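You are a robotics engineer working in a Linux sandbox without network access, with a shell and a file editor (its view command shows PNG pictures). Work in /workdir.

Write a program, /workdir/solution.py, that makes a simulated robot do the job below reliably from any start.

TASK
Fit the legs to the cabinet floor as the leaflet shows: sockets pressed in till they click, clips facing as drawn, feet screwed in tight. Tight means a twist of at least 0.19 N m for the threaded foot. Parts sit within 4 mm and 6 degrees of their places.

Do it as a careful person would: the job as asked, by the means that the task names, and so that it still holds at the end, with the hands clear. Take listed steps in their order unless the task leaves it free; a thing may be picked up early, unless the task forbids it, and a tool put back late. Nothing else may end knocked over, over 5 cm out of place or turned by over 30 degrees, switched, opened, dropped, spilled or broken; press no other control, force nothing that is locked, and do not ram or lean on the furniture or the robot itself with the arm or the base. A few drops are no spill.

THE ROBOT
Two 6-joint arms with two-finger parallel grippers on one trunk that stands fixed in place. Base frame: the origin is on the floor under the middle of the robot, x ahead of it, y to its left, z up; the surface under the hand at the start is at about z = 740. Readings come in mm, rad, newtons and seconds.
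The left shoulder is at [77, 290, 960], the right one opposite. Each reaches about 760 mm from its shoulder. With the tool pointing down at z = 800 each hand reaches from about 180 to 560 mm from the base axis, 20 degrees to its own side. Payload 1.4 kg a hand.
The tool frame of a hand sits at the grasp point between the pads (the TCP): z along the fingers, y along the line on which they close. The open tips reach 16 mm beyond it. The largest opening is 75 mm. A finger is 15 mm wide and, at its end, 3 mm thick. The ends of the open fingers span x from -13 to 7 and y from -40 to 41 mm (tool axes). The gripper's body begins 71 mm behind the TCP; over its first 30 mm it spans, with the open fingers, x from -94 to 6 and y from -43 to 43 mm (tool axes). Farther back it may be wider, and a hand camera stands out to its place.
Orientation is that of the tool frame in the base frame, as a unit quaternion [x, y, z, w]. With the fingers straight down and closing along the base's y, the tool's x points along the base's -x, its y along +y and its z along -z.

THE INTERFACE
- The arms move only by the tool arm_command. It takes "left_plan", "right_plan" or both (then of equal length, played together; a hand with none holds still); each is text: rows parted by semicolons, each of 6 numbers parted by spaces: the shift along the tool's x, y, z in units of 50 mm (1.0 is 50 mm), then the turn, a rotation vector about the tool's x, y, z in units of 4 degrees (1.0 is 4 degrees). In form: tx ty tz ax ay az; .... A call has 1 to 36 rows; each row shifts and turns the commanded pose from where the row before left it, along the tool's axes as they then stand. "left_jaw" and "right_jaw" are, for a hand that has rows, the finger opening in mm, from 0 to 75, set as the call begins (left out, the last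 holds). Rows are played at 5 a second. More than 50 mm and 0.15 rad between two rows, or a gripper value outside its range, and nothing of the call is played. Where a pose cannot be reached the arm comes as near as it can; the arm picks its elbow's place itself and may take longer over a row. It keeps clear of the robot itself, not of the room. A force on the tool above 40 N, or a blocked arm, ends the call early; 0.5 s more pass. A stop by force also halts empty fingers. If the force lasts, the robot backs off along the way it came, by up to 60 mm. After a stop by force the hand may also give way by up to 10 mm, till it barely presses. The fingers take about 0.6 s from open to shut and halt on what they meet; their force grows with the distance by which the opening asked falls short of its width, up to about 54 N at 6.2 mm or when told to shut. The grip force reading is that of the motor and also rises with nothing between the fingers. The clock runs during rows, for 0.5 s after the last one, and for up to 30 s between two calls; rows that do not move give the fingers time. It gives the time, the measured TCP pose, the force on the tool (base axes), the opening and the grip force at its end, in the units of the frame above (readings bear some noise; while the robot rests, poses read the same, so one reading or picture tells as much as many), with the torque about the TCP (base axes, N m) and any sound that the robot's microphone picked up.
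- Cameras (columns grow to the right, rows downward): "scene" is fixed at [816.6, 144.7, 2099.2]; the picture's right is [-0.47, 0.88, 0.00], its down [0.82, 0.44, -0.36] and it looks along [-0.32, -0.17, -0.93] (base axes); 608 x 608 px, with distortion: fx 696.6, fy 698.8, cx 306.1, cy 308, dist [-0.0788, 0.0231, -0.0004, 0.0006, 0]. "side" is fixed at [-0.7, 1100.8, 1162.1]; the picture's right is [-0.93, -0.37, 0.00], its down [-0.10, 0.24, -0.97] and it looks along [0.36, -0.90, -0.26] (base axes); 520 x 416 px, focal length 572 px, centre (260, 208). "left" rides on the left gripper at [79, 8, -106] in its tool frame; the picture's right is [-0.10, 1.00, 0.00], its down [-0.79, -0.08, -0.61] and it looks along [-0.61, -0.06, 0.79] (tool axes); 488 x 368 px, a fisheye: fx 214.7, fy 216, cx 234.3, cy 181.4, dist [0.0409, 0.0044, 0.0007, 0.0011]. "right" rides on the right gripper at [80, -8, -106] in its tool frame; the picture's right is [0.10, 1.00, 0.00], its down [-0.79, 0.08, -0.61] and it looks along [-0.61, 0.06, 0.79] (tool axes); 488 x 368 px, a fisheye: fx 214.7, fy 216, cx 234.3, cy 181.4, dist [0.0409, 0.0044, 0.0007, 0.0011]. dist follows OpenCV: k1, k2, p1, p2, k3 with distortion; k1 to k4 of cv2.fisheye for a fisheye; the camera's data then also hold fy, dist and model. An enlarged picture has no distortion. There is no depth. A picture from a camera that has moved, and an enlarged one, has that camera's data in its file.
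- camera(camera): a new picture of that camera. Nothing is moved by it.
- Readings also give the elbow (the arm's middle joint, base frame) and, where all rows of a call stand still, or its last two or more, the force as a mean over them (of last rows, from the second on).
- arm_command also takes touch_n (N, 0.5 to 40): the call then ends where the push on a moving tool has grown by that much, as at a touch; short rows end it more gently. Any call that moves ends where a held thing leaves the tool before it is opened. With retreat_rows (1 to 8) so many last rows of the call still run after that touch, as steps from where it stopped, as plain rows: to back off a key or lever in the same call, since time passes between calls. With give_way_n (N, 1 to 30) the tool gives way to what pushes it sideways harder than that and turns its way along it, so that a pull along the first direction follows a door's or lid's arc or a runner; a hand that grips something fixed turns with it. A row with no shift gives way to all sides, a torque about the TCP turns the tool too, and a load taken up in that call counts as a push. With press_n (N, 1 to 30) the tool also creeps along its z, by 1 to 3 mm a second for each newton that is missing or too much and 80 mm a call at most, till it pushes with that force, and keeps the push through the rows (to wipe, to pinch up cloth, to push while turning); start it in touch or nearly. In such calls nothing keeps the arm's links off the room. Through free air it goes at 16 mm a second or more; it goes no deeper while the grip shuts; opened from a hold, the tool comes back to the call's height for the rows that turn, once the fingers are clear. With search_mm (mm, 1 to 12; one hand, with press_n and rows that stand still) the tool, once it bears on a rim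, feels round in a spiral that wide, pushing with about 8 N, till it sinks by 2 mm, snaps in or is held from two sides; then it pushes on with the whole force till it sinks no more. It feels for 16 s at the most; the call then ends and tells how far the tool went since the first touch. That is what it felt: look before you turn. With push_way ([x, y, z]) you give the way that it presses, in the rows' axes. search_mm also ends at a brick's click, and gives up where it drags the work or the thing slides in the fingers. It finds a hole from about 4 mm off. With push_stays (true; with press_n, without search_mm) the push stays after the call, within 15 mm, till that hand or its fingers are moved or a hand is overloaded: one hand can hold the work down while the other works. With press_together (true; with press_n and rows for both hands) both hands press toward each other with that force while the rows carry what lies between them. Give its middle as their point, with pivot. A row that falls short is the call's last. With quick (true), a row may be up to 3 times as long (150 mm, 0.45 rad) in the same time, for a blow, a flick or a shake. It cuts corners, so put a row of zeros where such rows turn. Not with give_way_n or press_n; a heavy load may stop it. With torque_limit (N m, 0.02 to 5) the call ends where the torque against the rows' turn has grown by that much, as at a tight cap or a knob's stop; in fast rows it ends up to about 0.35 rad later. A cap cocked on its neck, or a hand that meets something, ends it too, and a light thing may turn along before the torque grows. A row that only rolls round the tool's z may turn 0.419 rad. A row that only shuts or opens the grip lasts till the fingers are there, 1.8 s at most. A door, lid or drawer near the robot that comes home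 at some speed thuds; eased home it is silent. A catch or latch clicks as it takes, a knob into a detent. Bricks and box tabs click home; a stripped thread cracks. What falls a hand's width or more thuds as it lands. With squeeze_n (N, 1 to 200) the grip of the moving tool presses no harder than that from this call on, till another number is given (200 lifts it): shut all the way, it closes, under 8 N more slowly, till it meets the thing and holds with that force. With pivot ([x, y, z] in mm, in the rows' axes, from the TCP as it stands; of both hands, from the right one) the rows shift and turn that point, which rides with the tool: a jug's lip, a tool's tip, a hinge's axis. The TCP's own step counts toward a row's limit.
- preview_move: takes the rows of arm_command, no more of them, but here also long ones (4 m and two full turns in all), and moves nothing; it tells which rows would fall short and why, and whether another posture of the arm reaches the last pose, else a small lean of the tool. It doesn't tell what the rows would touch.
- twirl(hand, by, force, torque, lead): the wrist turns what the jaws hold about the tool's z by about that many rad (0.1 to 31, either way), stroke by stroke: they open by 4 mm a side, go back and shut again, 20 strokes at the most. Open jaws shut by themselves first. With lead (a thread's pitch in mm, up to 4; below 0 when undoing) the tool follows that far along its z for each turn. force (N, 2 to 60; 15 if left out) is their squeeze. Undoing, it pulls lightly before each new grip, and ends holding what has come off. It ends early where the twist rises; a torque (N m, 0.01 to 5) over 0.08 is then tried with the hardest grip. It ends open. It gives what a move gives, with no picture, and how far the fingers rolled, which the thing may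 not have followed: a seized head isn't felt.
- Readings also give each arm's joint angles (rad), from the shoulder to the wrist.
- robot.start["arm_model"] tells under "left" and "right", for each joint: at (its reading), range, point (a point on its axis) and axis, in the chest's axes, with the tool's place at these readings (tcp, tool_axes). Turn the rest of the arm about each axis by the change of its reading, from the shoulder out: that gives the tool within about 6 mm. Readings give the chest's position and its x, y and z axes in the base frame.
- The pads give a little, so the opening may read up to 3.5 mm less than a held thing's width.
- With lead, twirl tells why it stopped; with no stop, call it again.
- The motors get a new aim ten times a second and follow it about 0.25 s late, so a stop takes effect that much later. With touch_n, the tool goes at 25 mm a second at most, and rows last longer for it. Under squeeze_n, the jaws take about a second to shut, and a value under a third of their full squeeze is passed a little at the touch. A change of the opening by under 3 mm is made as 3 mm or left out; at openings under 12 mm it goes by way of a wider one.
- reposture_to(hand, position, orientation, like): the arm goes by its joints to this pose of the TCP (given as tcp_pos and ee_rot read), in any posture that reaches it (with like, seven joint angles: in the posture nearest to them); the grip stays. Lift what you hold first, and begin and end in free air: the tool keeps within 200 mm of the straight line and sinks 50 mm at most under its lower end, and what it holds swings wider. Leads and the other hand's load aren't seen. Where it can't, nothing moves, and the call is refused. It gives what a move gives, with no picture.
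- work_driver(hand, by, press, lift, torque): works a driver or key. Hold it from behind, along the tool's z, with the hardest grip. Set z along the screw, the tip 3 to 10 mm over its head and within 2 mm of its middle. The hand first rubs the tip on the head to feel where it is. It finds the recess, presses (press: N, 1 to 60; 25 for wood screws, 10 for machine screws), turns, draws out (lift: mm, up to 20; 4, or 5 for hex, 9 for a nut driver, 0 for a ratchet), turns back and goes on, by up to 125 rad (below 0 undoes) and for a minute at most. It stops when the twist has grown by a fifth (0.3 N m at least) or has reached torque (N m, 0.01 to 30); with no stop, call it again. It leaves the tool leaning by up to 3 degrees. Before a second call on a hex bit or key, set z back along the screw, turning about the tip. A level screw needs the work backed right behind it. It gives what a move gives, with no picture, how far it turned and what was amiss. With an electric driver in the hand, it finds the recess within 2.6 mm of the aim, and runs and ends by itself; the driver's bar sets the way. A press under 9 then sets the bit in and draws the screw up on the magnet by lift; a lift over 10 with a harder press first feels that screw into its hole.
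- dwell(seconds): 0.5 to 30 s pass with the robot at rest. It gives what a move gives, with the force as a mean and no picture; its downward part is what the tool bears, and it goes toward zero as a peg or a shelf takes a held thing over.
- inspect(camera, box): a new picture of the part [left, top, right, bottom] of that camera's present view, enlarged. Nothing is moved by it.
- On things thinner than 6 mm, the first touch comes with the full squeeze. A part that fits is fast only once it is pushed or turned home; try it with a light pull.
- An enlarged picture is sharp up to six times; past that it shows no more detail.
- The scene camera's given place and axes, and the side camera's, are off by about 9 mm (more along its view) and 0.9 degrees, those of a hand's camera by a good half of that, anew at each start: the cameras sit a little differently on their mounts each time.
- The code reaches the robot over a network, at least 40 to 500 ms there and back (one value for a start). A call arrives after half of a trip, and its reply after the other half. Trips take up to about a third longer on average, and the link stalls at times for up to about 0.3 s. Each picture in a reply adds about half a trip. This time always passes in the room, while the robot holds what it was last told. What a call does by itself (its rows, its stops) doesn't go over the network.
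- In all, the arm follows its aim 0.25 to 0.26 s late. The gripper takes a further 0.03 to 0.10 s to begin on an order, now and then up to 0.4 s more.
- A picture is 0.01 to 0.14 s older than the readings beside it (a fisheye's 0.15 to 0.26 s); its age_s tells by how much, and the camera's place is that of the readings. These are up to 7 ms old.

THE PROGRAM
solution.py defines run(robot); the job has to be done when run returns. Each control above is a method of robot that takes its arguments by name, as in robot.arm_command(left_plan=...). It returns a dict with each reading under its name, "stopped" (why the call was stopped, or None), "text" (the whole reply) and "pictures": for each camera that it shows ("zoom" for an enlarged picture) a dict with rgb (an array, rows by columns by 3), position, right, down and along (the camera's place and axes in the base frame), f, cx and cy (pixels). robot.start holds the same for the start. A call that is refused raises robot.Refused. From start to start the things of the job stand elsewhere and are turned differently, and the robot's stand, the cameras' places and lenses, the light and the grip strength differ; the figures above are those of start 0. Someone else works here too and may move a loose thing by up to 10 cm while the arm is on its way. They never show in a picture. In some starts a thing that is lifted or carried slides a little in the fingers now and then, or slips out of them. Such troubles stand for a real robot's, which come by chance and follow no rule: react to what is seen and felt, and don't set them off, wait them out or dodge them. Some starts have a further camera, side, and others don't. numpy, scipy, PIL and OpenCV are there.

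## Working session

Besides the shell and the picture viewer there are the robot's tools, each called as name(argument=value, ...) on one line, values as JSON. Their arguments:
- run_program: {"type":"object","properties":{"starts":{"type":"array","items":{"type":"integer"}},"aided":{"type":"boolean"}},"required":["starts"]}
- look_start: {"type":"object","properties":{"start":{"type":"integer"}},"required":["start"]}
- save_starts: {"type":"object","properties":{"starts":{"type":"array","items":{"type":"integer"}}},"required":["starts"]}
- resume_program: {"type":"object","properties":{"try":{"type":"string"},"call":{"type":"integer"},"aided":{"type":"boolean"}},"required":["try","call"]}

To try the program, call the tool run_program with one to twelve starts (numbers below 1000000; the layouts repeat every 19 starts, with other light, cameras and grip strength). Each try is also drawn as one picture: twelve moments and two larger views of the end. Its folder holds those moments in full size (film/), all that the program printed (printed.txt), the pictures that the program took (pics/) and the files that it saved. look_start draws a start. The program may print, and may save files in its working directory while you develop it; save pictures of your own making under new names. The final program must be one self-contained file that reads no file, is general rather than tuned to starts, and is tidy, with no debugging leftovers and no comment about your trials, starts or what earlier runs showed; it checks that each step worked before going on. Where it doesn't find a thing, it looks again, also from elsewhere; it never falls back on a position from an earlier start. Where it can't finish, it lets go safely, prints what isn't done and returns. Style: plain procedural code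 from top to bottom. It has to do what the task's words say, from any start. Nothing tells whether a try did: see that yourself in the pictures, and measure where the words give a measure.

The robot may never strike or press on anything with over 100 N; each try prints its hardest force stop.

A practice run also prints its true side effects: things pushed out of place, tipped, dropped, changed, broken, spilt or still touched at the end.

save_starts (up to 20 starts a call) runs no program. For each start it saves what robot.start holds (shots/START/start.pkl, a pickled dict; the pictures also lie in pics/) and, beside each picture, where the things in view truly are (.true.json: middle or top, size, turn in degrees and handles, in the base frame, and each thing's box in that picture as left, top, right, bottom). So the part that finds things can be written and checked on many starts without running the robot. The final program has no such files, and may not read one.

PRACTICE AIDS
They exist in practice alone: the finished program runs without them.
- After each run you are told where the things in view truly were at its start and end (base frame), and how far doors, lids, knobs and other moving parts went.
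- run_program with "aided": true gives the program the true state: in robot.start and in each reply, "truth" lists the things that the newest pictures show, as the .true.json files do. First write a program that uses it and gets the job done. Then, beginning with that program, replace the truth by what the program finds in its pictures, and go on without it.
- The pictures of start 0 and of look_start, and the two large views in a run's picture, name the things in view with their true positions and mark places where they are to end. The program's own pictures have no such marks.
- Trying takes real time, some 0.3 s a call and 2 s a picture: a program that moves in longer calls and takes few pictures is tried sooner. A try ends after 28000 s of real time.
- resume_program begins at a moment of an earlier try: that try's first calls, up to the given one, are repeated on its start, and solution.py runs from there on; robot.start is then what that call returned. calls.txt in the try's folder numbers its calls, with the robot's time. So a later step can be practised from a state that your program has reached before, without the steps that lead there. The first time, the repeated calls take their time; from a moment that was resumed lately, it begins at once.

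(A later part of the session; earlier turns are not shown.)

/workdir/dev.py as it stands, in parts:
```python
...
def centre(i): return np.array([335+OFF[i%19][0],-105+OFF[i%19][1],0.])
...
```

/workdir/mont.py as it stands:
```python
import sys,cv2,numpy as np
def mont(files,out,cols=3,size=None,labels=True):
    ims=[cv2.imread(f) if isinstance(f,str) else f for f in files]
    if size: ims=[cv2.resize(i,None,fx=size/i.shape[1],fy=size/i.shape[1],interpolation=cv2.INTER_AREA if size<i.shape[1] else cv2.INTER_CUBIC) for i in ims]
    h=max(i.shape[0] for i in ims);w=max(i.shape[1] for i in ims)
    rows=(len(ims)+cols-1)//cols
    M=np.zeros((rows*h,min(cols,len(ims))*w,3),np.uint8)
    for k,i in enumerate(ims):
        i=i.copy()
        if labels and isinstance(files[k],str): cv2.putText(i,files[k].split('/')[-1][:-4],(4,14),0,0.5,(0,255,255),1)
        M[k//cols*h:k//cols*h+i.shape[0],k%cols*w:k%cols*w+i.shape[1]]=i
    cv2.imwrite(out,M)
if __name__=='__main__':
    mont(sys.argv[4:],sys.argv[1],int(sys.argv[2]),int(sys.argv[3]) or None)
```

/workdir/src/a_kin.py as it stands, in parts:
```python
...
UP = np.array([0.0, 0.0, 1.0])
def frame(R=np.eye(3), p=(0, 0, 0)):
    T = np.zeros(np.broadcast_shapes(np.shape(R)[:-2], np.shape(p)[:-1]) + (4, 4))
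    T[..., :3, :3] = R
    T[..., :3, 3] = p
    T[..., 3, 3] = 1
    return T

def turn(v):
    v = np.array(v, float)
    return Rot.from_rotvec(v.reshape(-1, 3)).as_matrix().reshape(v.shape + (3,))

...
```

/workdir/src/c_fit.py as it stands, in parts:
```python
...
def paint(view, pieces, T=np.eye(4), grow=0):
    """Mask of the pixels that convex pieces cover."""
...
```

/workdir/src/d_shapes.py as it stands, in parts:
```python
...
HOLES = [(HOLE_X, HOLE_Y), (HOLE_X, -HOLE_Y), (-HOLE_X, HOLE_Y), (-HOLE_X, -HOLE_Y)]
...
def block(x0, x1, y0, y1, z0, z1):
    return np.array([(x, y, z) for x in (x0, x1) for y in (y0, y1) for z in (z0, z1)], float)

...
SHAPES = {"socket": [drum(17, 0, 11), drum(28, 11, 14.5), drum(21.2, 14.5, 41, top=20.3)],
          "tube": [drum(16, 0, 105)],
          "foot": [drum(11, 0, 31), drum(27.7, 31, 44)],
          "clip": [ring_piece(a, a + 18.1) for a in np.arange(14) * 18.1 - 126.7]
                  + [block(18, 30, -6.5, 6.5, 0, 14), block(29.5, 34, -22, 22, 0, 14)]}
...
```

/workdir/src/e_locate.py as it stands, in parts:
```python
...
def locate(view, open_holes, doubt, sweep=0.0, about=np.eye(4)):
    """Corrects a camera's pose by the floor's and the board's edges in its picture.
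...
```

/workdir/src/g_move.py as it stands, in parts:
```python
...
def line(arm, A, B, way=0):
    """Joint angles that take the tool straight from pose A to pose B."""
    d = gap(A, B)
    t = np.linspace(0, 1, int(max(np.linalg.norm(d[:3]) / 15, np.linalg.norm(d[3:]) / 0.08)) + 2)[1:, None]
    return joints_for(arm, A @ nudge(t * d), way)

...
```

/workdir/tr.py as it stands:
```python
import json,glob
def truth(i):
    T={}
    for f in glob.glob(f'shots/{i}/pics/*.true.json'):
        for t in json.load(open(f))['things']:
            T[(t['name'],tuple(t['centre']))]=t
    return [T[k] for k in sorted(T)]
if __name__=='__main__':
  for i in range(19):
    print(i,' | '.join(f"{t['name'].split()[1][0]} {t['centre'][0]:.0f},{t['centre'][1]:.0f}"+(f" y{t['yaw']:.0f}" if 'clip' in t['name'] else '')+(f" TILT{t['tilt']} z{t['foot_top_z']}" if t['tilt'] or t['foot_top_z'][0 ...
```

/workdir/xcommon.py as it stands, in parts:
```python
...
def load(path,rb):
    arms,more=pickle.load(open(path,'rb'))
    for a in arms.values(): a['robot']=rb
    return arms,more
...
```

run_program(starts=[96,97,98,99,100,102,103,104,107,108,112,113], aided=true)

```text
start 96: the program crashed; ended at 56 s after 35 calls; force stops 0; side effects: none; picture: runs/024_start96/film.png
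truly, at the start (base frame, mm): leg tube middle [396.0, 309.0, 804.0], turned 136.0 degrees; leg tube middle [378.0, -367.0, 804.0], turned -90.0 degrees; leg tube middle [461.0, 200.0, 804.0], turned -45.0 degrees; leg tube middle [444.0, -367.0, 804.0], turned -90.0 degrees; kickboard clip middle [275.0, 237.0, 759.0], turned 97.0 degrees; kickboard clip middle [202.0, -465.0, 759.0], turned -92.0 degrees; kickboard clip middle [484.0, 324.0, 757.0], turned 93.0 degrees; kickboard clip middle [285.0, -466.0, 759.0], turned -84.0 degrees; leg socket middle [215.0, 167.0, 772.0], turned -90.0 degrees; threaded foot middle [372.0, 240.0, 774.0], turned -90.0 degrees; leg socket middle [215.0, -377.0, 772.0], turned -90.0 degrees; threaded foot middle [372.0, -450.0, 774.0], turned -90.0 degrees; leg socket middle [300.0, 167.0, 772.0], turned -90.0 degrees; threaded foot middle [289.0, 322.0, 774.0], turned -51.0 degrees; leg socket middle [300.0, -377.0, 772.0], turned -90.0 degrees; threaded foot middle [455.0, -450.0, 774.0], turned -90.0 degrees
truly, at the end (base frame, mm): leg tube middle [396.0, 309.0, 804.0], turned 136.0 degrees; leg tube middle [378.0, -367.0, 804.0], turned -90.0 degrees; leg tube middle [461.0, 200.0, 804.0], turned -45.0 degrees; leg tube middle [444.0, -367.0, 804.0], turned -90.0 degrees; kickboard clip middle [275.0, 237.0, 759.0], turned 97.0 degrees; kickboard clip middle [202.0, -465.0, 759.0], turned -92.0 degrees; kickboard clip middle [484.0, 324.0, 757.0], turned 93.0 degrees; kickboard clip middle [285.0, -466.0, 759.0], turned -84.0 degrees; leg socket middle [215.0, 167.0, 772.0], turned -90.0 degrees; threaded foot middle [372.0, 240.0, 774.0], turned -90.0 degrees; leg socket middle [215.0, -377.0, 772.0], turned -90.0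 degrees; threaded foot middle [372.0, -450.0, 774.0], turned -90.0 degrees; leg socket middle [300.0, 167.0, 772.0], turned -90.0 degrees; threaded foot middle [289.0, 322.0, 774.0], turned -51.0 degrees; leg socket middle [300.0, -377.0, 772.0], turned -90.0 degrees; threaded foot middle [455.0, -450.0, 774.0], turned -90.0 degrees
Traceback (most recent call last):
  File "solution.py", line 689, in run
    go(a,S@park(a))
    ~~^^^^^^^^^^^^^
  File "solution.py", line 635, in go
    assert leeway(arm['chain'],q)>0,('reach',q,T[:3,3])
           ^^^^^^^^^^^^^^^^^^^^^^^^
AssertionError: ('reach', array([-1.41,  0.28,  1.44,  1.56,  1.6 , -0.11]), array([-260., -484., 1000.]))

start 97: the program ran to its end; ended at 66 s after 36 calls; force stops 0; side effects: none; picture: runs/024_start97/film.png
truly, at the start (base frame, mm): leg tube middle [289.0, 279.0, 804.0], turned -124.0 degrees; leg tube middle [428.0, -417.0, 804.0], turned -90.0 degrees; leg tube middle [494.0, 107.0, 804.0], turned -90.0 degrees; leg tube middle [494.0, -417.0, 804.0], turned -90.0 degrees; kickboard clip middle [252.0, 206.0, 759.0], turned -96.0 degrees; kickboard clip middle [252.0, -515.0, 759.0], turned -92.0 degrees; kickboard clip middle [335.0, 204.0, 759.0], turned -88.0 degrees; kickboard clip middle [335.0, -516.0, 759.0], turned -84.0 degrees; leg socket middle [243.0, 133.0, 772.0], turned 88.0 degrees; threaded foot middle [413.0, 270.0, 774.0], turned -76.0 degrees; leg socket middle [265.0, -427.0, 772.0], turned -90.0 degrees; threaded foot middle [422.0, -500.0, 774.0], turned -90.0 degrees; leg socket middle [350.0, 117.0, 772.0], turned -90.0 degrees; threaded foot middle [452.0, 178.0, 774.0], turned 64.0 degrees; leg socket middle [350.0, -427.0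, 772.0], turned -90.0 degrees; threaded foot middle [505.0, -500.0, 774.0], turned -90.0 degrees
truly, at the end (base frame, mm): leg tube middle [289.0, 279.0, 804.0], turned -124.0 degrees; leg tube middle [428.0, -417.0, 804.0], turned -90.0 degrees; leg tube middle [494.0, 107.0, 804.0], turned -90.0 degrees; leg tube middle [494.0, -417.0, 804.0], turned -90.0 degrees; kickboard clip middle [252.0, 206.0, 759.0], turned -96.0 degrees; kickboard clip middle [252.0, -515.0, 759.0], turned -92.0 degrees; kickboard clip middle [335.0, 204.0, 759.0], turned -88.0 degrees; kickboard clip middle [335.0, -516.0, 759.0], turned -84.0 degrees; leg socket middle [243.0, 133.0, 772.0], turned 88.0 degrees; threaded foot middle [413.0, 270.0, 774.0], turned -76.0 degrees; leg socket middle [265.0, -427.0, 772.0], turned -90.0 degrees; threaded foot middle [422.0, -500.0, 774.0], turned -90.0 degrees; leg socket middle [350.0, 117.0, 772.0], turned -90.0 degrees; threaded foot middle [452.0, 178.0, 774.0], turned 64.0 degrees; leg socket middle [350.0, -427.0, 772.0], turned -90.0 degrees; threaded foot middle [505.0, -500.0, 774.0], turned -90.0 degrees

start 98: the program ran to its end; ended at 65 s after 36 calls; force stops 0; side effects: none; picture: runs/024_start98/film.png
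truly, at the start (base frame, mm): leg tube middle [378.0, 157.0, 804.0], turned -90.0 degrees; leg tube middle [378.0, -367.0, 804.0], turned -90.0 degrees; leg tube middle [374.0, 319.0, 804.0], turned 1.0 degrees; leg tube middle [444.0, -367.0, 804.0], turned -90.0 degrees; kickboard clip middle [202.0, 256.0, 759.0], turned -96.0 degrees; kickboard clip middle [202.0, -465.0, 759.0], turned -92.0 degrees; kickboard clip middle [315.0, 315.0, 759.0], turned 96.0 degrees; kickboard clip middle [285.0, -466.0, 759.0], turned -84.0 degrees; leg socket middle [215.0, 167.0, 772.0], turned -90.0 degrees; threaded foot middle [372.0, 240.0, 774.0], turned -90.0 degrees; leg socket middle [205.0, -385.0, 772.0], turned 148.0 degrees; threaded foot middle [372.0, -450.0, 774.0], turned -90.0 degrees; leg socket middle [300.0, 167.0, 772.0], turned -90.0 degrees; threaded foot middle [566.0, 292.0, 762.0], turned -145.0 degrees; leg socket middle [300.0, -377.0, 772.0], turned -90.0 degrees; threaded foot middle [455.0, -450.0, 774.0], turned -90.0 degrees
truly, at the end (base frame, mm): leg tube middle [378.0, 157.0, 804.0], turned -90.0 degrees; leg tube middle [378.0, -367.0, 804.0], turned -90.0 degrees; leg tube middle [374.0, 319.0, 804.0], turned 1.0 degrees; leg tube middle [444.0, -367.0, 804.0], turned -90.0 degrees; kickboard clip middle [202.0, 256.0, 759.0], turned -96.0 degrees; kickboard clip middle [202.0, -465.0, 759.0], turned -92.0 degrees; kickboard clip middle [315.0, 315.0, 759.0], turned 96.0 degrees; kickboard clip middle [285.0, -466.0, 759.0], turned -84.0 degrees; leg socket middle [215.0, 167.0, 772.0], turned -90.0 degrees; threaded foot middle [372.0, 240.0, 774.0], turned -90.0 degrees; leg socket middle [205.0, -385.0, 772.0], turned 148.0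 degrees; threaded foot middle [372.0, -450.0, 774.0], turned -90.0 degrees; leg socket middle [300.0, 167.0, 772.0], turned -90.0 degrees; threaded foot middle [566.0, 292.0, 762.0], turned -145.0 degrees; leg socket middle [300.0, -377.0, 772.0], turned -90.0 degrees; threaded foot middle [455.0, -450.0, 774.0], turned -90.0 degrees

start 99: the program crashed; ended at 56 s after 35 calls; force stops 0; side effects: none; picture: runs/024_start99/film.png
truly, at the start (base frame, mm): leg tube middle [262.0, 380.0, 804.0], turned -79.0 degrees; leg tube middle [428.0, -217.0, 804.0], turned -90.0 degrees; leg tube middle [491.0, 353.0, 804.0], turned 104.0 degrees; leg tube middle [494.0, -217.0, 804.0], turned -90.0 degrees; kickboard clip middle [429.0, 469.0, 759.0], turned 176.0 degrees; kickboard clip middle [252.0, -315.0, 759.0], turned -92.0 degrees; kickboard clip middle [339.0, 428.0, 759.0], turned 160.0 degrees; kickboard clip middle [335.0, -316.0, 759.0], turned -84.0 degrees; leg socket middle [265.0, 317.0, 772.0], turned -90.0 degrees; threaded foot middle [422.0, 390.0, 774.0], turned -90.0 degrees; leg socket middle [265.0, -227.0, 772.0], turned -90.0 degrees; threaded foot middle [422.0, -300.0, 774.0], turned -90.0 degrees; leg socket middle [350.0, 317.0, 772.0], turned -90.0 degrees; threaded foot middle [553.0, 444.0, 760.0], turned -69.0 degrees; leg socket middle [350.0, -227.0, 772.0], turned -90.0 degrees; threaded foot middle [505.0, -300.0, 774.0], turned -90.0 degrees
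truly, at the end (base frame, mm): leg tube middle [262.0, 380.0, 804.0], turned -79.0 degrees; leg tube middle [428.0, -217.0, 804.0], turned -90.0 degrees; leg tube middle [491.0, 353.0, 804.0], turned 104.0 degrees; leg tube middle [494.0, -217.0, 804.0], turned -90.0 degrees; kickboard clip middle [429.0, 469.0, 759.0], turned 176.0 degrees; kickboard clip middle [252.0, -315.0, 759.0], turned -92.0 degrees; kickboard clip middle [339.0, 428.0, 759.0], turned 160.0 degrees; kickboard clip middle [335.0, -316.0, 759.0], turned -84.0 degrees; leg socket middle [265.0, 317.0, 772.0], turned -90.0 degrees; threaded foot middle [422.0, 390.0, 774.0], turned -90.0 degrees; leg socket middle [265.0, -227.0, 772.0], turned -90.0 degrees; threaded foot middle [422.0, -300.0, 774.0], turned -90.0 degrees; leg socket middle [350.0, 317.0, 772.0], turned -90.0 degrees; threaded foot middle [553.0, 444.0, 760.0], turned -69.0 degrees; leg socket middle [350.0, -227.0, 772.0], turned -90.0 degrees; threaded foot middle [505.0, -300.0, 774.0], turned -90.0 degrees
Traceback (most recent call last):
  File "solution.py", line 689, in run
    go(a,S@park(a))
    ~~^^^^^^^^^^^^^
  File "solution.py", line 635, in go
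    assert leeway(arm['chain'],q)>0,('reach',q,T[:3,3])
           ^^^^^^^^^^^^^^^^^^^^^^^^
AssertionError: ('reach', array([-1.35,  0.25,  1.47,  1.54,  1.57,  0.09]), array([-288., -624., 1000.]))

start 100: the program ran to its end; ended at 68 s after 36 calls; force stops 0; side effects: none; picture: runs/024_start100/film.png
truly, at the start (base frame, mm): leg tube middle [274.0, 273.0, 804.0], turned -163.0 degrees; leg tube middle [428.0, -417.0, 804.0], turned -90.0 degrees; leg tube middle [494.0, 107.0, 804.0], turned -90.0 degrees; leg tube middle [494.0, -417.0, 804.0], turned -90.0 degrees; kickboard clip middle [271.0, 200.0, 759.0], turned -172.0 degrees; kickboard clip middle [252.0, -515.0, 759.0], turned -92.0 degrees; kickboard clip middle [259.0, 114.0, 759.0], turned -47.0 degrees; kickboard clip middle [335.0, -516.0, 759.0], turned -84.0 degrees; leg socket middle [409.0, 272.0, 772.0], turned 156.0 degrees; threaded foot middle [422.0, 190.0, 774.0], turned -90.0 degrees; leg socket middle [265.0, -427.0, 772.0], turned -90.0 degrees; threaded foot middle [422.0, -500.0, 774.0], turned -90.0 degrees; leg socket middle [504.0, 265.0, 772.0], turned -171.0 degrees; threaded foot middle [505.0, 190.0, 774.0], turned -90.0 degrees; leg socket middle [350.0, -427.0, 772.0], turned -90.0 degrees; threaded foot middle [505.0, -500.0, 774.0], turned -90.0 degrees
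truly, at the end (base frame, mm): leg tube middle [274.0, 273.0, 804.0], turned -163.0 degrees; leg tube middle [428.0, -417.0, 804.0], turned -90.0 degrees; leg tube middle [494.0, 107.0, 804.0], turned -90.0 degrees; leg tube middle [494.0, -417.0, 804.0], turned -90.0 degrees; kickboard clip middle [271.0, 200.0, 759.0], turned -172.0 degrees; kickboard clip middle [252.0, -515.0, 759.0], turned -92.0 degrees; kickboard clip middle [259.0, 114.0, 759.0], turned -47.0 degrees; kickboard clip middle [335.0, -516.0, 759.0], turned -84.0 degrees; leg socket middle [409.0, 272.0, 772.0], turned 156.0 degrees; threaded foot middle [422.0, 190.0, 774.0], turned -90.0 degrees; leg socket middle [265.0, -427.0, 772.0], turned -90.0 degrees; threaded foot middle [422.0, -500.0, 774.0], turned -90.0 degrees; leg socket middle [504.0, 265.0, 772.0], turned -171.0 degrees; threaded foot middle [505.0, 190.0, 774.0], turned -90.0 degrees; leg socket middle [350.0, -427.0, 772.0], turned -90.0 degrees; threaded foot middle [505.0, -500.0, 774.0], turned -90.0 degrees

start 102: the program ran to its end; ended at 61 s after 36 calls; force stops 0; side effects: none; picture: runs/024_start102/film.png
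truly, at the start (base frame, mm): leg tube middle [477.0, 371.0, 804.0], turned 103.0 degrees; leg tube middle [528.0, -317.0, 804.0], turned -90.0 degrees; leg tube middle [594.0, 207.0, 804.0], turned -90.0 degrees; leg tube middle [594.0, -317.0, 804.0], turned -90.0 degrees; kickboard clip middle [376.0, 283.0, 759.0], turned -76.0 degrees; kickboard clip middle [344.0, -404.0, 759.0], turned 143.0 degrees; kickboard clip middle [550.0, 373.0, 759.0], turned 78.0 degrees; kickboard clip middle [435.0, -416.0, 759.0], turned -84.0 degrees; leg socket middle [377.0, 207.0, 772.0], turned 100.0 degrees; threaded foot middle [404.0, 369.0, 774.0], turned 158.0 degrees; leg socket middle [365.0, -327.0, 772.0], turned -90.0 degrees; threaded foot middle [522.0, -400.0, 774.0], turned -90.0 degrees; leg socket middle [450.0, 217.0, 772.0], turned -90.0 degrees; threaded foot middle [728.0, 370.0, 762.0], turned -125.0 degrees; leg socket middle [450.0, -315.0, 772.0], turned -21.0 degrees; threaded foot middle [605.0, -400.0, 774.0], turned -90.0 degrees
truly, at the end (base frame, mm): leg tube middle [477.0, 371.0, 804.0], turned 103.0 degrees; leg tube middle [528.0, -317.0, 804.0], turned -90.0 degrees; leg tube middle [594.0, 207.0, 804.0], turned -90.0 degrees; leg tube middle [594.0, -317.0, 804.0], turned -90.0 degrees; kickboard clip middle [376.0, 283.0, 759.0], turned -76.0 degrees; kickboard clip middle [344.0, -404.0, 759.0], turned 143.0 degrees; kickboard clip middle [550.0, 373.0, 759.0], turned 78.0 degrees; kickboard clip middle [435.0, -416.0, 759.0], turned -84.0 degrees; leg socket middle [377.0, 207.0, 772.0], turned 100.0 degrees; threaded foot middle [404.0, 369.0, 774.0], turned 158.0 degrees; leg socket middle [365.0, -327.0, 772.0], turned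 -90.0 degrees; threaded foot middle [522.0, -400.0, 774.0], turned -90.0 degrees; leg socket middle [450.0, 217.0, 772.0], turned -90.0 degrees; threaded foot middle [728.0, 370.0, 762.0], turned -125.0 degrees; leg socket middle [450.0, -315.0, 772.0], turned -21.0 degrees; threaded foot middle [605.0, -400.0, 774.0], turned -90.0 degrees

start 103: the program ran to its end; ended at 57 s after 36 calls; force stops 0; side effects: none; picture: runs/024_start103/film.png
truly, at the start (base frame, mm): leg tube middle [378.0, 157.0, 804.0], turned -90.0 degrees; leg tube middle [378.0, -367.0, 804.0], turned -90.0 degrees; leg tube middle [445.0, 195.0, 804.0], turned -68.0 degrees; leg tube middle [444.0, -367.0, 804.0], turned -90.0 degrees; kickboard clip middle [409.0, 308.0, 759.0], turned 76.0 degrees; kickboard clip middle [202.0, -465.0, 759.0], turned -92.0 degrees; kickboard clip middle [286.0, 304.0, 759.0], turned 106.0 degrees; kickboard clip middle [285.0, -466.0, 759.0], turned -84.0 degrees; leg socket middle [215.0, 167.0, 772.0], turned -90.0 degrees; threaded foot middle [372.0, 240.0, 774.0], turned -90.0 degrees; leg socket middle [215.0, -377.0, 772.0], turned -90.0 degrees; threaded foot middle [372.0, -450.0, 774.0], turned -90.0 degrees; leg socket middle [318.0, 164.0, 772.0], turned -2.0 degrees; threaded foot middle [503.0, 269.0, 760.0], turned 107.0 degrees; leg socket middle [300.0, -377.0, 772.0], turned -90.0 degrees; threaded foot middle [451.0, -479.0, 774.0], turned -11.0 degrees
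truly, at the end (base frame, mm): leg tube middle [378.0, 157.0, 804.0], turned -90.0 degrees; leg tube middle [378.0, -367.0, 804.0], turned -90.0 degrees; leg tube middle [445.0, 195.0, 804.0], turned -68.0 degrees; leg tube middle [444.0, -367.0, 804.0], turned -90.0 degrees; kickboard clip middle [409.0, 308.0, 759.0], turned 76.0 degrees; kickboard clip middle [202.0, -465.0, 759.0], turned -92.0 degrees; kickboard clip middle [286.0, 304.0, 759.0], turned 106.0 degrees; kickboard clip middle [285.0, -466.0, 759.0], turned -84.0 degrees; leg socket middle [215.0, 167.0, 772.0], turned -90.0 degrees; threaded foot middle [372.0, 240.0, 774.0], turned -90.0 degrees; leg socket middle [215.0, -377.0, 772.0], turned -90.0 degrees; threaded foot middle [372.0, -450.0, 774.0], turned -90.0 degrees; leg socket middle [318.0, 164.0, 772.0], turned -2.0 degrees; threaded foot middle [503.0, 269.0, 760.0], turned 107.0 degrees; leg socket middle [300.0, -377.0, 772.0], turned -90.0 degrees; threaded foot middle [451.0, -479.0, 774.0], turned -11.0 degrees

start 104: the program ran to its end; ended at 58 s after 36 calls; force stops 0; side effects: none; picture: runs/024_start104/film.png
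truly, at the start (base frame, mm): leg tube middle [478.0, 207.0, 804.0], turned -90.0 degrees; leg tube middle [478.0, -317.0, 804.0], turned -90.0 degrees; leg tube middle [327.0, 287.0, 804.0], turned 33.0 degrees; leg tube middle [544.0, -317.0, 804.0], turned -90.0 degrees; kickboard clip middle [325.0, 377.0, 759.0], turned 83.0 degrees; kickboard clip middle [294.0, -394.0, 759.0], turned 103.0 degrees; kickboard clip middle [403.0, 351.0, 759.0], turned 119.0 degrees; kickboard clip middle [385.0, -416.0, 759.0], turned -84.0 degrees; leg socket middle [306.0, 210.0, 772.0], turned 116.0 degrees; threaded foot middle [482.0, 325.0, 774.0], turned 178.0 degrees; leg socket middle [294.0, -316.0, 772.0], turned -13.0 degrees; threaded foot middle [472.0, -400.0, 774.0], turned -90.0 degrees; leg socket middle [400.0, 217.0, 772.0], turned -90.0 degrees; threaded foot middle [563.0, 368.0, 774.0], turned 161.0 degrees; leg socket middle [400.0, -327.0, 772.0], turned -90.0 degrees; threaded foot middle [542.0, -428.0, 774.0], turned -1.0 degrees
truly, at the end (base frame, mm): leg tube middle [478.0, 207.0, 804.0], turned -90.0 degrees; leg tube middle [478.0, -317.0, 804.0], turned -90.0 degrees; leg tube middle [327.0, 287.0, 804.0], turned 33.0 degrees; leg tube middle [544.0, -317.0, 804.0], turned -90.0 degrees; kickboard clip middle [325.0, 377.0, 759.0], turned 83.0 degrees; kickboard clip middle [294.0, -394.0, 759.0], turned 103.0 degrees; kickboard clip middle [403.0, 351.0, 759.0], turned 119.0 degrees; kickboard clip middle [385.0, -416.0, 759.0], turned -84.0 degrees; leg socket middle [306.0, 210.0, 772.0], turned 116.0 degrees; threaded foot middle [482.0, 325.0, 774.0], turned 178.0 degrees; leg socket middle [294.0, -316.0, 772.0], turned -13.0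 degrees; threaded foot middle [472.0, -400.0, 774.0], turned -90.0 degrees; leg socket middle [400.0, 217.0, 772.0], turned -90.0 degrees; threaded foot middle [563.0, 368.0, 774.0], turned 161.0 degrees; leg socket middle [400.0, -327.0, 772.0], turned -90.0 degrees; threaded foot middle [542.0, -428.0, 774.0], turned -1.0 degrees

start 107: the program ran to its end; ended at 62 s after 36 calls; force stops 0; side effects: none; picture: runs/024_start107/film.png
truly, at the start (base frame, mm): leg tube middle [364.0, 353.0, 804.0], turned 29.0 degrees; leg tube middle [528.0, -317.0, 804.0], turned -90.0 degrees; leg tube middle [594.0, 207.0, 804.0], turned -90.0 degrees; leg tube middle [594.0, -317.0, 804.0], turned -90.0 degrees; kickboard clip middle [504.0, 364.0, 759.0], turned -92.0 degrees; kickboard clip middle [352.0, -415.0, 759.0], turned -92.0 degrees; kickboard clip middle [435.0, 305.0, 759.0], turned -88.0 degrees; kickboard clip middle [435.0, -416.0, 759.0], turned -84.0 degrees; leg socket middle [351.0, 211.0, 772.0], turned 81.0 degrees; threaded foot middle [522.0, 290.0, 774.0], turned -90.0 degrees; leg socket middle [365.0, -327.0, 772.0], turned -90.0 degrees; threaded foot middle [522.0, -400.0, 774.0], turned -90.0 degrees; leg socket middle [450.0, 217.0, 772.0], turned -90.0 degrees; threaded foot middle [651.0, 303.0, 760.0], turned 53.0 degrees; leg socket middle [450.0, -327.0, 772.0], turned -90.0 degrees; threaded foot middle [605.0, -400.0, 774.0], turned -90.0 degrees
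truly, at the end (base frame, mm): leg tube middle [364.0, 353.0, 804.0], turned 29.0 degrees; leg tube middle [528.0, -317.0, 804.0], turned -90.0 degrees; leg tube middle [594.0, 207.0, 804.0], turned -90.0 degrees; leg tube middle [594.0, -317.0, 804.0], turned -90.0 degrees; kickboard clip middle [504.0, 364.0, 759.0], turned -92.0 degrees; kickboard clip middle [352.0, -415.0, 759.0], turned -92.0 degrees; kickboard clip middle [435.0, 305.0, 759.0], turned -88.0 degrees; kickboard clip middle [435.0, -416.0, 759.0], turned -84.0 degrees; leg socket middle [351.0, 211.0, 772.0], turned 81.0 degrees; threaded foot middle [522.0, 290.0, 774.0], turned -90.0 degrees; leg socket middle [365.0, -327.0, 772.0], turned -90.0 degrees; threaded foot middle [522.0, -400.0, 774.0], turned -90.0 degrees; leg socket middle [450.0, 217.0, 772.0], turned -90.0 degrees; threaded foot middle [651.0, 303.0, 760.0], turned 53.0 degrees; leg socket middle [450.0, -327.0, 772.0], turned -90.0 degrees; threaded foot middle [605.0, -400.0, 774.0], turned -90.0 degrees

start 108: the program ran to its end; ended at 62 s after 36 calls; force stops 0; side effects: none; picture: runs/024_start108/film.png
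truly, at the start (base frame, mm): leg tube middle [528.0, 157.0, 804.0], turned -90.0 degrees; leg tube middle [537.0, -416.0, 804.0], turned -24.0 degrees; leg tube middle [594.0, 157.0, 804.0], turned -90.0 degrees; leg tube middle [594.0, -367.0, 804.0], turned -90.0 degrees; kickboard clip middle [355.0, 272.0, 759.0], turned 99.0 degrees; kickboard clip middle [352.0, -465.0, 759.0], turned -92.0 degrees; kickboard clip middle [426.0, 310.0, 759.0], turned -141.0 degrees; kickboard clip middle [435.0, -466.0, 759.0], turned -84.0 degrees; leg socket middle [354.0, 180.0, 772.0], turned -1.0 degrees; threaded foot middle [590.0, 312.0, 774.0], turned 173.0 degrees; leg socket middle [365.0, -377.0, 772.0], turned -90.0 degrees; threaded foot middle [524.0, -483.0, 774.0], turned 1.0 degrees; leg socket middle [454.0, 185.0, 772.0], turned -171.0 degrees; threaded foot middle [605.0, 240.0, 774.0], turned -90.0 degrees; leg socket middle [450.0, -377.0, 772.0], turned -90.0 degrees; threaded foot middle [605.0, -450.0, 774.0], turned -90.0 degrees
truly, at the end (base frame, mm): leg tube middle [528.0, 157.0, 804.0], turned -90.0 degrees; leg tube middle [537.0, -416.0, 804.0], turned -24.0 degrees; leg tube middle [594.0, 157.0, 804.0], turned -90.0 degrees; leg tube middle [594.0, -367.0, 804.0], turned -90.0 degrees; kickboard clip middle [355.0, 272.0, 759.0], turned 99.0 degrees; kickboard clip middle [352.0, -465.0, 759.0], turned -92.0 degrees; kickboard clip middle [426.0, 310.0, 759.0], turned -141.0 degrees; kickboard clip middle [435.0, -466.0, 759.0], turned -84.0 degrees; leg socket middle [354.0, 180.0, 772.0], turned -1.0 degrees; threaded foot middle [590.0, 312.0, 774.0], turned 173.0 degrees; leg socket middle [365.0, -377.0, 772.0], turned -90.0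 degrees; threaded foot middle [524.0, -483.0, 774.0], turned 1.0 degrees; leg socket middle [454.0, 185.0, 772.0], turned -171.0 degrees; threaded foot middle [605.0, 240.0, 774.0], turned -90.0 degrees; leg socket middle [450.0, -377.0, 772.0], turned -90.0 degrees; threaded foot middle [605.0, -450.0, 774.0], turned -90.0 degrees

start 112: the program ran to its end; ended at 66 s after 36 calls; force stops 0; side effects: none; picture: runs/024_start112/film.png
truly, at the start (base frame, mm): leg tube middle [428.0, 207.0, 804.0], turned -90.0 degrees; leg tube middle [428.0, -317.0, 804.0], turned -90.0 degrees; leg tube middle [602.0, 356.0, 756.0], turned 91.0 degrees; leg tube middle [524.0, -339.0, 804.0], turned -169.0 degrees; kickboard clip middle [251.0, 323.0, 759.0], turned 147.0 degrees; kickboard clip middle [252.0, -415.0, 759.0], turned -92.0 degrees; kickboard clip middle [335.0, 321.0, 759.0], turned 143.0 degrees; kickboard clip middle [335.0, -416.0, 759.0], turned -84.0 degrees; leg socket middle [265.0, 217.0, 772.0], turned -90.0 degrees; threaded foot middle [466.0, 366.0, 774.0], turned -162.0 degrees; leg socket middle [243.0, -319.0, 772.0], turned -93.0 degrees; threaded foot middle [422.0, -432.0, 774.0], turned 114.0 degrees; leg socket middle [350.0, 217.0, 772.0], turned -90.0 degrees; threaded foot middle [505.0, 290.0, 774.0], turned -90.0 degrees; leg socket middle [350.0, -327.0, 772.0], turned -90.0 degrees; threaded foot middle [505.0, -400.0, 774.0], turned -90.0 degrees
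truly, at the end (base frame, mm): leg tube middle [428.0, 207.0, 804.0], turned -90.0 degrees; leg tube middle [428.0, -317.0, 804.0], turned -90.0 degrees; leg tube middle [602.0, 356.0, 756.0], turned 91.0 degrees; leg tube middle [524.0, -339.0, 804.0], turned -169.0 degrees; kickboard clip middle [251.0, 323.0, 759.0], turned 147.0 degrees; kickboard clip middle [252.0, -415.0, 759.0], turned -92.0 degrees; kickboard clip middle [335.0, 321.0, 759.0], turned 143.0 degrees; kickboard clip middle [335.0, -416.0, 759.0], turned -84.0 degrees; leg socket middle [265.0, 217.0, 772.0], turned -90.0 degrees; threaded foot middle [466.0, 366.0, 774.0], turned -162.0 degrees; leg socket middle [243.0, -319.0, 772.0], turned -93.0 degrees; threaded foot middle [422.0, -432.0, 774.0], turned 114.0 degrees; leg socket middle [350.0, 217.0, 772.0], turned -90.0 degrees; threaded foot middle [505.0, 290.0, 774.0], turned -90.0 degrees; leg socket middle [350.0, -327.0, 772.0], turned -90.0 degrees; threaded foot middle [505.0, -400.0, 774.0], turned -90.0 degrees

start 113: the program ran to its end; ended at 55 s after 36 calls; force stops 0; side effects: none; picture: runs/024_start113/film.png
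truly, at the start (base frame, mm): leg tube middle [377.0, 402.0, 804.0], turned -174.0 degrees; leg tube middle [378.0, -267.0, 804.0], turned -90.0 degrees; leg tube middle [444.0, 257.0, 804.0], turned -90.0 degrees; leg tube middle [444.0, -267.0, 804.0], turned -90.0 degrees; kickboard clip middle [202.0, 356.0, 759.0], turned -96.0 degrees; kickboard clip middle [202.0, -365.0, 759.0], turned -92.0 degrees; kickboard clip middle [300.0, 416.0, 759.0], turned 11.0 degrees; kickboard clip middle [275.0, -361.0, 759.0], turned 118.0 degrees; leg socket middle [215.0, 267.0, 772.0], turned -90.0 degrees; threaded foot middle [280.0, 349.0, 774.0], turned 90.0 degrees; leg socket middle [208.0, -284.0, 772.0], turned -170.0 degrees; threaded foot middle [375.0, -382.0, 774.0], turned -6.0 degrees; leg socket middle [330.0, 252.0, 773.0], turned 178.0 degrees; threaded foot middle [447.0, 392.0, 774.0], turned -111.0 degrees; leg socket middle [300.0, -277.0, 772.0], turned -90.0 degrees; threaded foot middle [455.0, -350.0, 774.0], turned -90.0 degrees
truly, at the end (base frame, mm): leg tube middle [377.0, 402.0, 804.0], turned -174.0 degrees; leg tube middle [378.0, -267.0, 804.0], turned -90.0 degrees; leg tube middle [444.0, 257.0, 804.0], turned -90.0 degrees; leg tube middle [444.0, -267.0, 804.0], turned -90.0 degrees; kickboard clip middle [202.0, 356.0, 759.0], turned -96.0 degrees; kickboard clip middle [202.0, -365.0, 759.0], turned -92.0 degrees; kickboard clip middle [300.0, 416.0, 759.0], turned 11.0 degrees; kickboard clip middle [275.0, -361.0, 759.0], turned 118.0 degrees; leg socket middle [215.0, 267.0, 772.0], turned -90.0 degrees; threaded foot middle [280.0, 349.0, 774.0], turned 90.0 degrees; leg socket middle [208.0, -284.0, 772.0], turned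 -170.0 degrees; threaded foot middle [375.0, -382.0, 774.0], turned -6.0 degrees; leg socket middle [330.0, 252.0, 773.0], turned 178.0 degrees; threaded foot middle [447.0, 392.0, 774.0], turned -111.0 degrees; leg socket middle [300.0, -277.0, 772.0], turned -90.0 degrees; threaded foot middle [455.0, -350.0, 774.0], turned -90.0 degrees
```

```bash
ls /workdir/runs | tail -12
```

```text
024_start100
024_start102
024_start103
024_start104
024_start107
024_start108
024_start112
024_start113
024_start96
024_start97
024_start98
024_start99
```

```bash
cd /workdir
cat > an19.py <<'EOF'
from dev import *
import sys
ims=[]
for a in sys.argv[1:]:
    i,n=a.split(':')
    V,tr,S,arms=pickle.load(open(glob.glob(f'runs/*_start{i}/survey.pkl')[-1],'rb'))
    im=np.ascontiguousarray(V[n]['rgb'][...,::-1]);cv2.putText(im,a,(4,20),0,.8,(0,255,255),2);ims.append(im)
mont(ims,'v/m.png',4,380)
EOF
python3 an19.py 96:zl 98:zl 99:zl 103:zl 104:zl 107:zl 112:zl 113:zl 99:l3 99:l5 112:l2 113:l4
```

```text
(no output)
```

View /workdir/v/m.png

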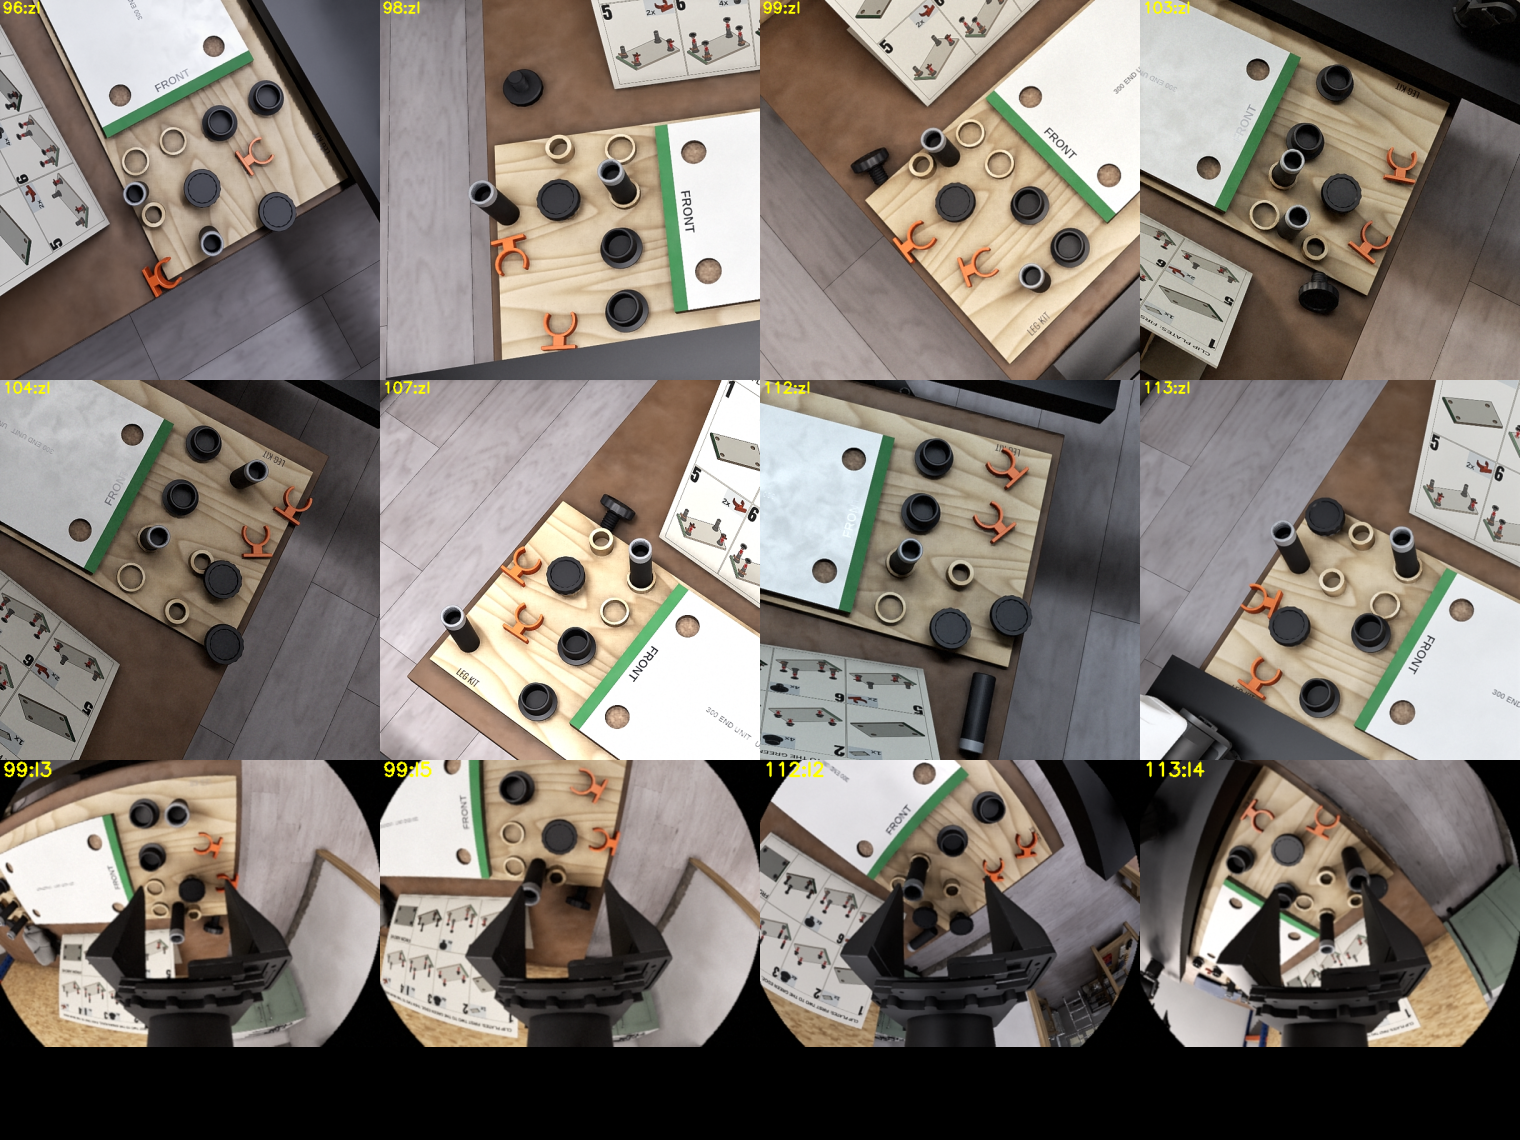

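```bash
cd /workdir && cat >> dev.py <<'EOF'
SETS=[96,97,98,99,100,102,103,104,107,108,112,113]
HEIGHT={'socket':41,'tube':105,'foot':44,'clip':14}
def true_part(t,c):
    kind=next(k for k in SHAPES if k in t['name']);p=np.array(t['centre'])-c
    a=np.radians(t['yaw']-90)
    if kind=='clip': p=p-11*np.array([np.cos(a),np.sin(a),0])
    return {'kind':kind,'T':frame(turn(a*UP),[p[0],p[1],t['foot_top_z'][0]]),'tilt':t['tilt'],'centre':np.array(t['centre'])-c}
def survey_data(i):
    V,tr,S,arms=pickle.load(open(glob.glob(f'/workdir/runs/*_start{i}/survey.pkl')[-1],'rb'))
    given=V['scene']['T'];m=locate(V['scene'],HOLES,np.r_[[10]*3,[0.016]*3],0.03)
    for n in('zl','zr','zm'): V[n]['T']=V['scene']['T']@np.linalg.inv(given)@V[n]['T']
    return V,[true_part(t,centre(i)) for t in truth(i%19)],S,arms,m
EOF
cat > an20.py <<'EOF'
from dev import *
import matplotlib;matplotlib.use('Agg');import matplotlib.pyplot as plt
fig,ax=plt.subplots(3,4,figsize=(16,10));ax=ax.ravel()
for a,i in zip(ax,SETS):
    V,P,S,arms,m=survey_data(i);print(i,m[:2],end=' ')
    for n in('zl','l3','l5','r3'):
        v=V[n];ok=1-v.get('hidden',np.zeros(v['rgb'].shape[:2],np.uint8))
        rgb=np.log(cv2.GaussianBlur(v['rgb'].astype(np.float32),(0,0),.8)+10)
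        M=lambda ps:sum(paint(v,SHAPES[p['kind']],p['T']) for p in ps)>0
        allp=cv2.dilate(M(P).astype(np.uint8),np.ones((9,9)))
        er=lambda m,k=5:(cv2.erode(m.astype(np.uint8),np.ones((k,k)))*ok)>0
        fl=paint(v,[block(-132,132,-210,210,752,770)]);bd=paint(v,[block(-150,144,-440,440,740,752)])
        sets={'k':er(M([p for p in P if p['kind']!='clip' and not p['tilt']])),'r':er(M([p for p in P if p['kind']=='clip' and not p['tilt']]),3),'y':er(bd*(1-fl)*(1-allp)),'c':er(fl*(1-allp)),'m':er(paint(v,[block(150,260,320,445,739,740)])*(1-bd)*(1-allp))}
        wood=np.median(rgb[sets['y']],0)
        for col,mk in sets.items():
            x=rgb[mk][::max(1,mk.sum()//150)]-wood
            if len(x): a.plot(x[:,2]-x[:,0],x[:,0] if col!='r' else x[:,0]-x[:,1],col+'.',ms=2)
    a.set_xlim(-1.2,1);a.set_ylim(-2.8,1.2);a.grid();a.set_title(i)
plt.tight_layout();plt.savefig('v/m.png',dpi=80)
EOF
python3 an20.py
```

```text
Traceback (most recent call last):
  File "/workdir/an20.py", line 2, in <module>
    import matplotlib;matplotlib.use('Agg');import matplotlib.pyplot as plt
    ^^^^^^^^^^^^^^^^^
ModuleNotFoundError: No module named 'matplotlib'
```

```bash
cd /workdir && python3 - <<'EOF'
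s=open('an20.py').read()
s=s.replace("import matplotlib;matplotlib.use('Agg');import matplotlib.pyplot as plt\nfig,ax=plt.subplots(3,4,figsize=(16,10));ax=ax.ravel()","ax=[np.full((300,300,3),255,np.uint8) for i in SETS]\nCOL={'k':(0,0,0),'r':(0,0,255),'y':(0,190,220),'c':(255,200,0),'m':(255,0,255)}\nxy=lambda x,y:(int((x+1.2)*136),int((1.2-y)*75))")
s=s.replace("if len(x): a.plot(x[:,2]-x[:,0],x[:,0] if col!='r' else x[:,0]-x[:,1],col+'.',ms=2)","for u in x: cv2.circle(a,xy(u[2]-u[0],u[0] if col!='r' else u[0]-u[1]),1,COL[col],-1)")
s=s[:s.index("    a.set_xlim")]+"""    for g in np.arange(-3,2,.5): cv2.line(a,xy(-2,g),xy(2,g),(150,150,150) if g else (0,120,0));cv2.line(a,xy(g,-3),xy(g,2),(150,150,150) if g else (0,120,0))
    cv2.putText(a,str(i),(4,20),0,.6,(0,0,0),2)
mont(ax,'v/m.png',4,300)
"""
open('an20.py','w').write(s)
EOF
python3 an20.py
```

```text
96 (761, 786) 97 (767, 786) 98 (542, 786) 99 (685, 786) 100 (675, 786) 102 (673, 714) 103 (786, 786) 104 (773, 786) 107 (680, 786) 108 (762, 786) 112 (760, 786) 113 (519, 786) 
```

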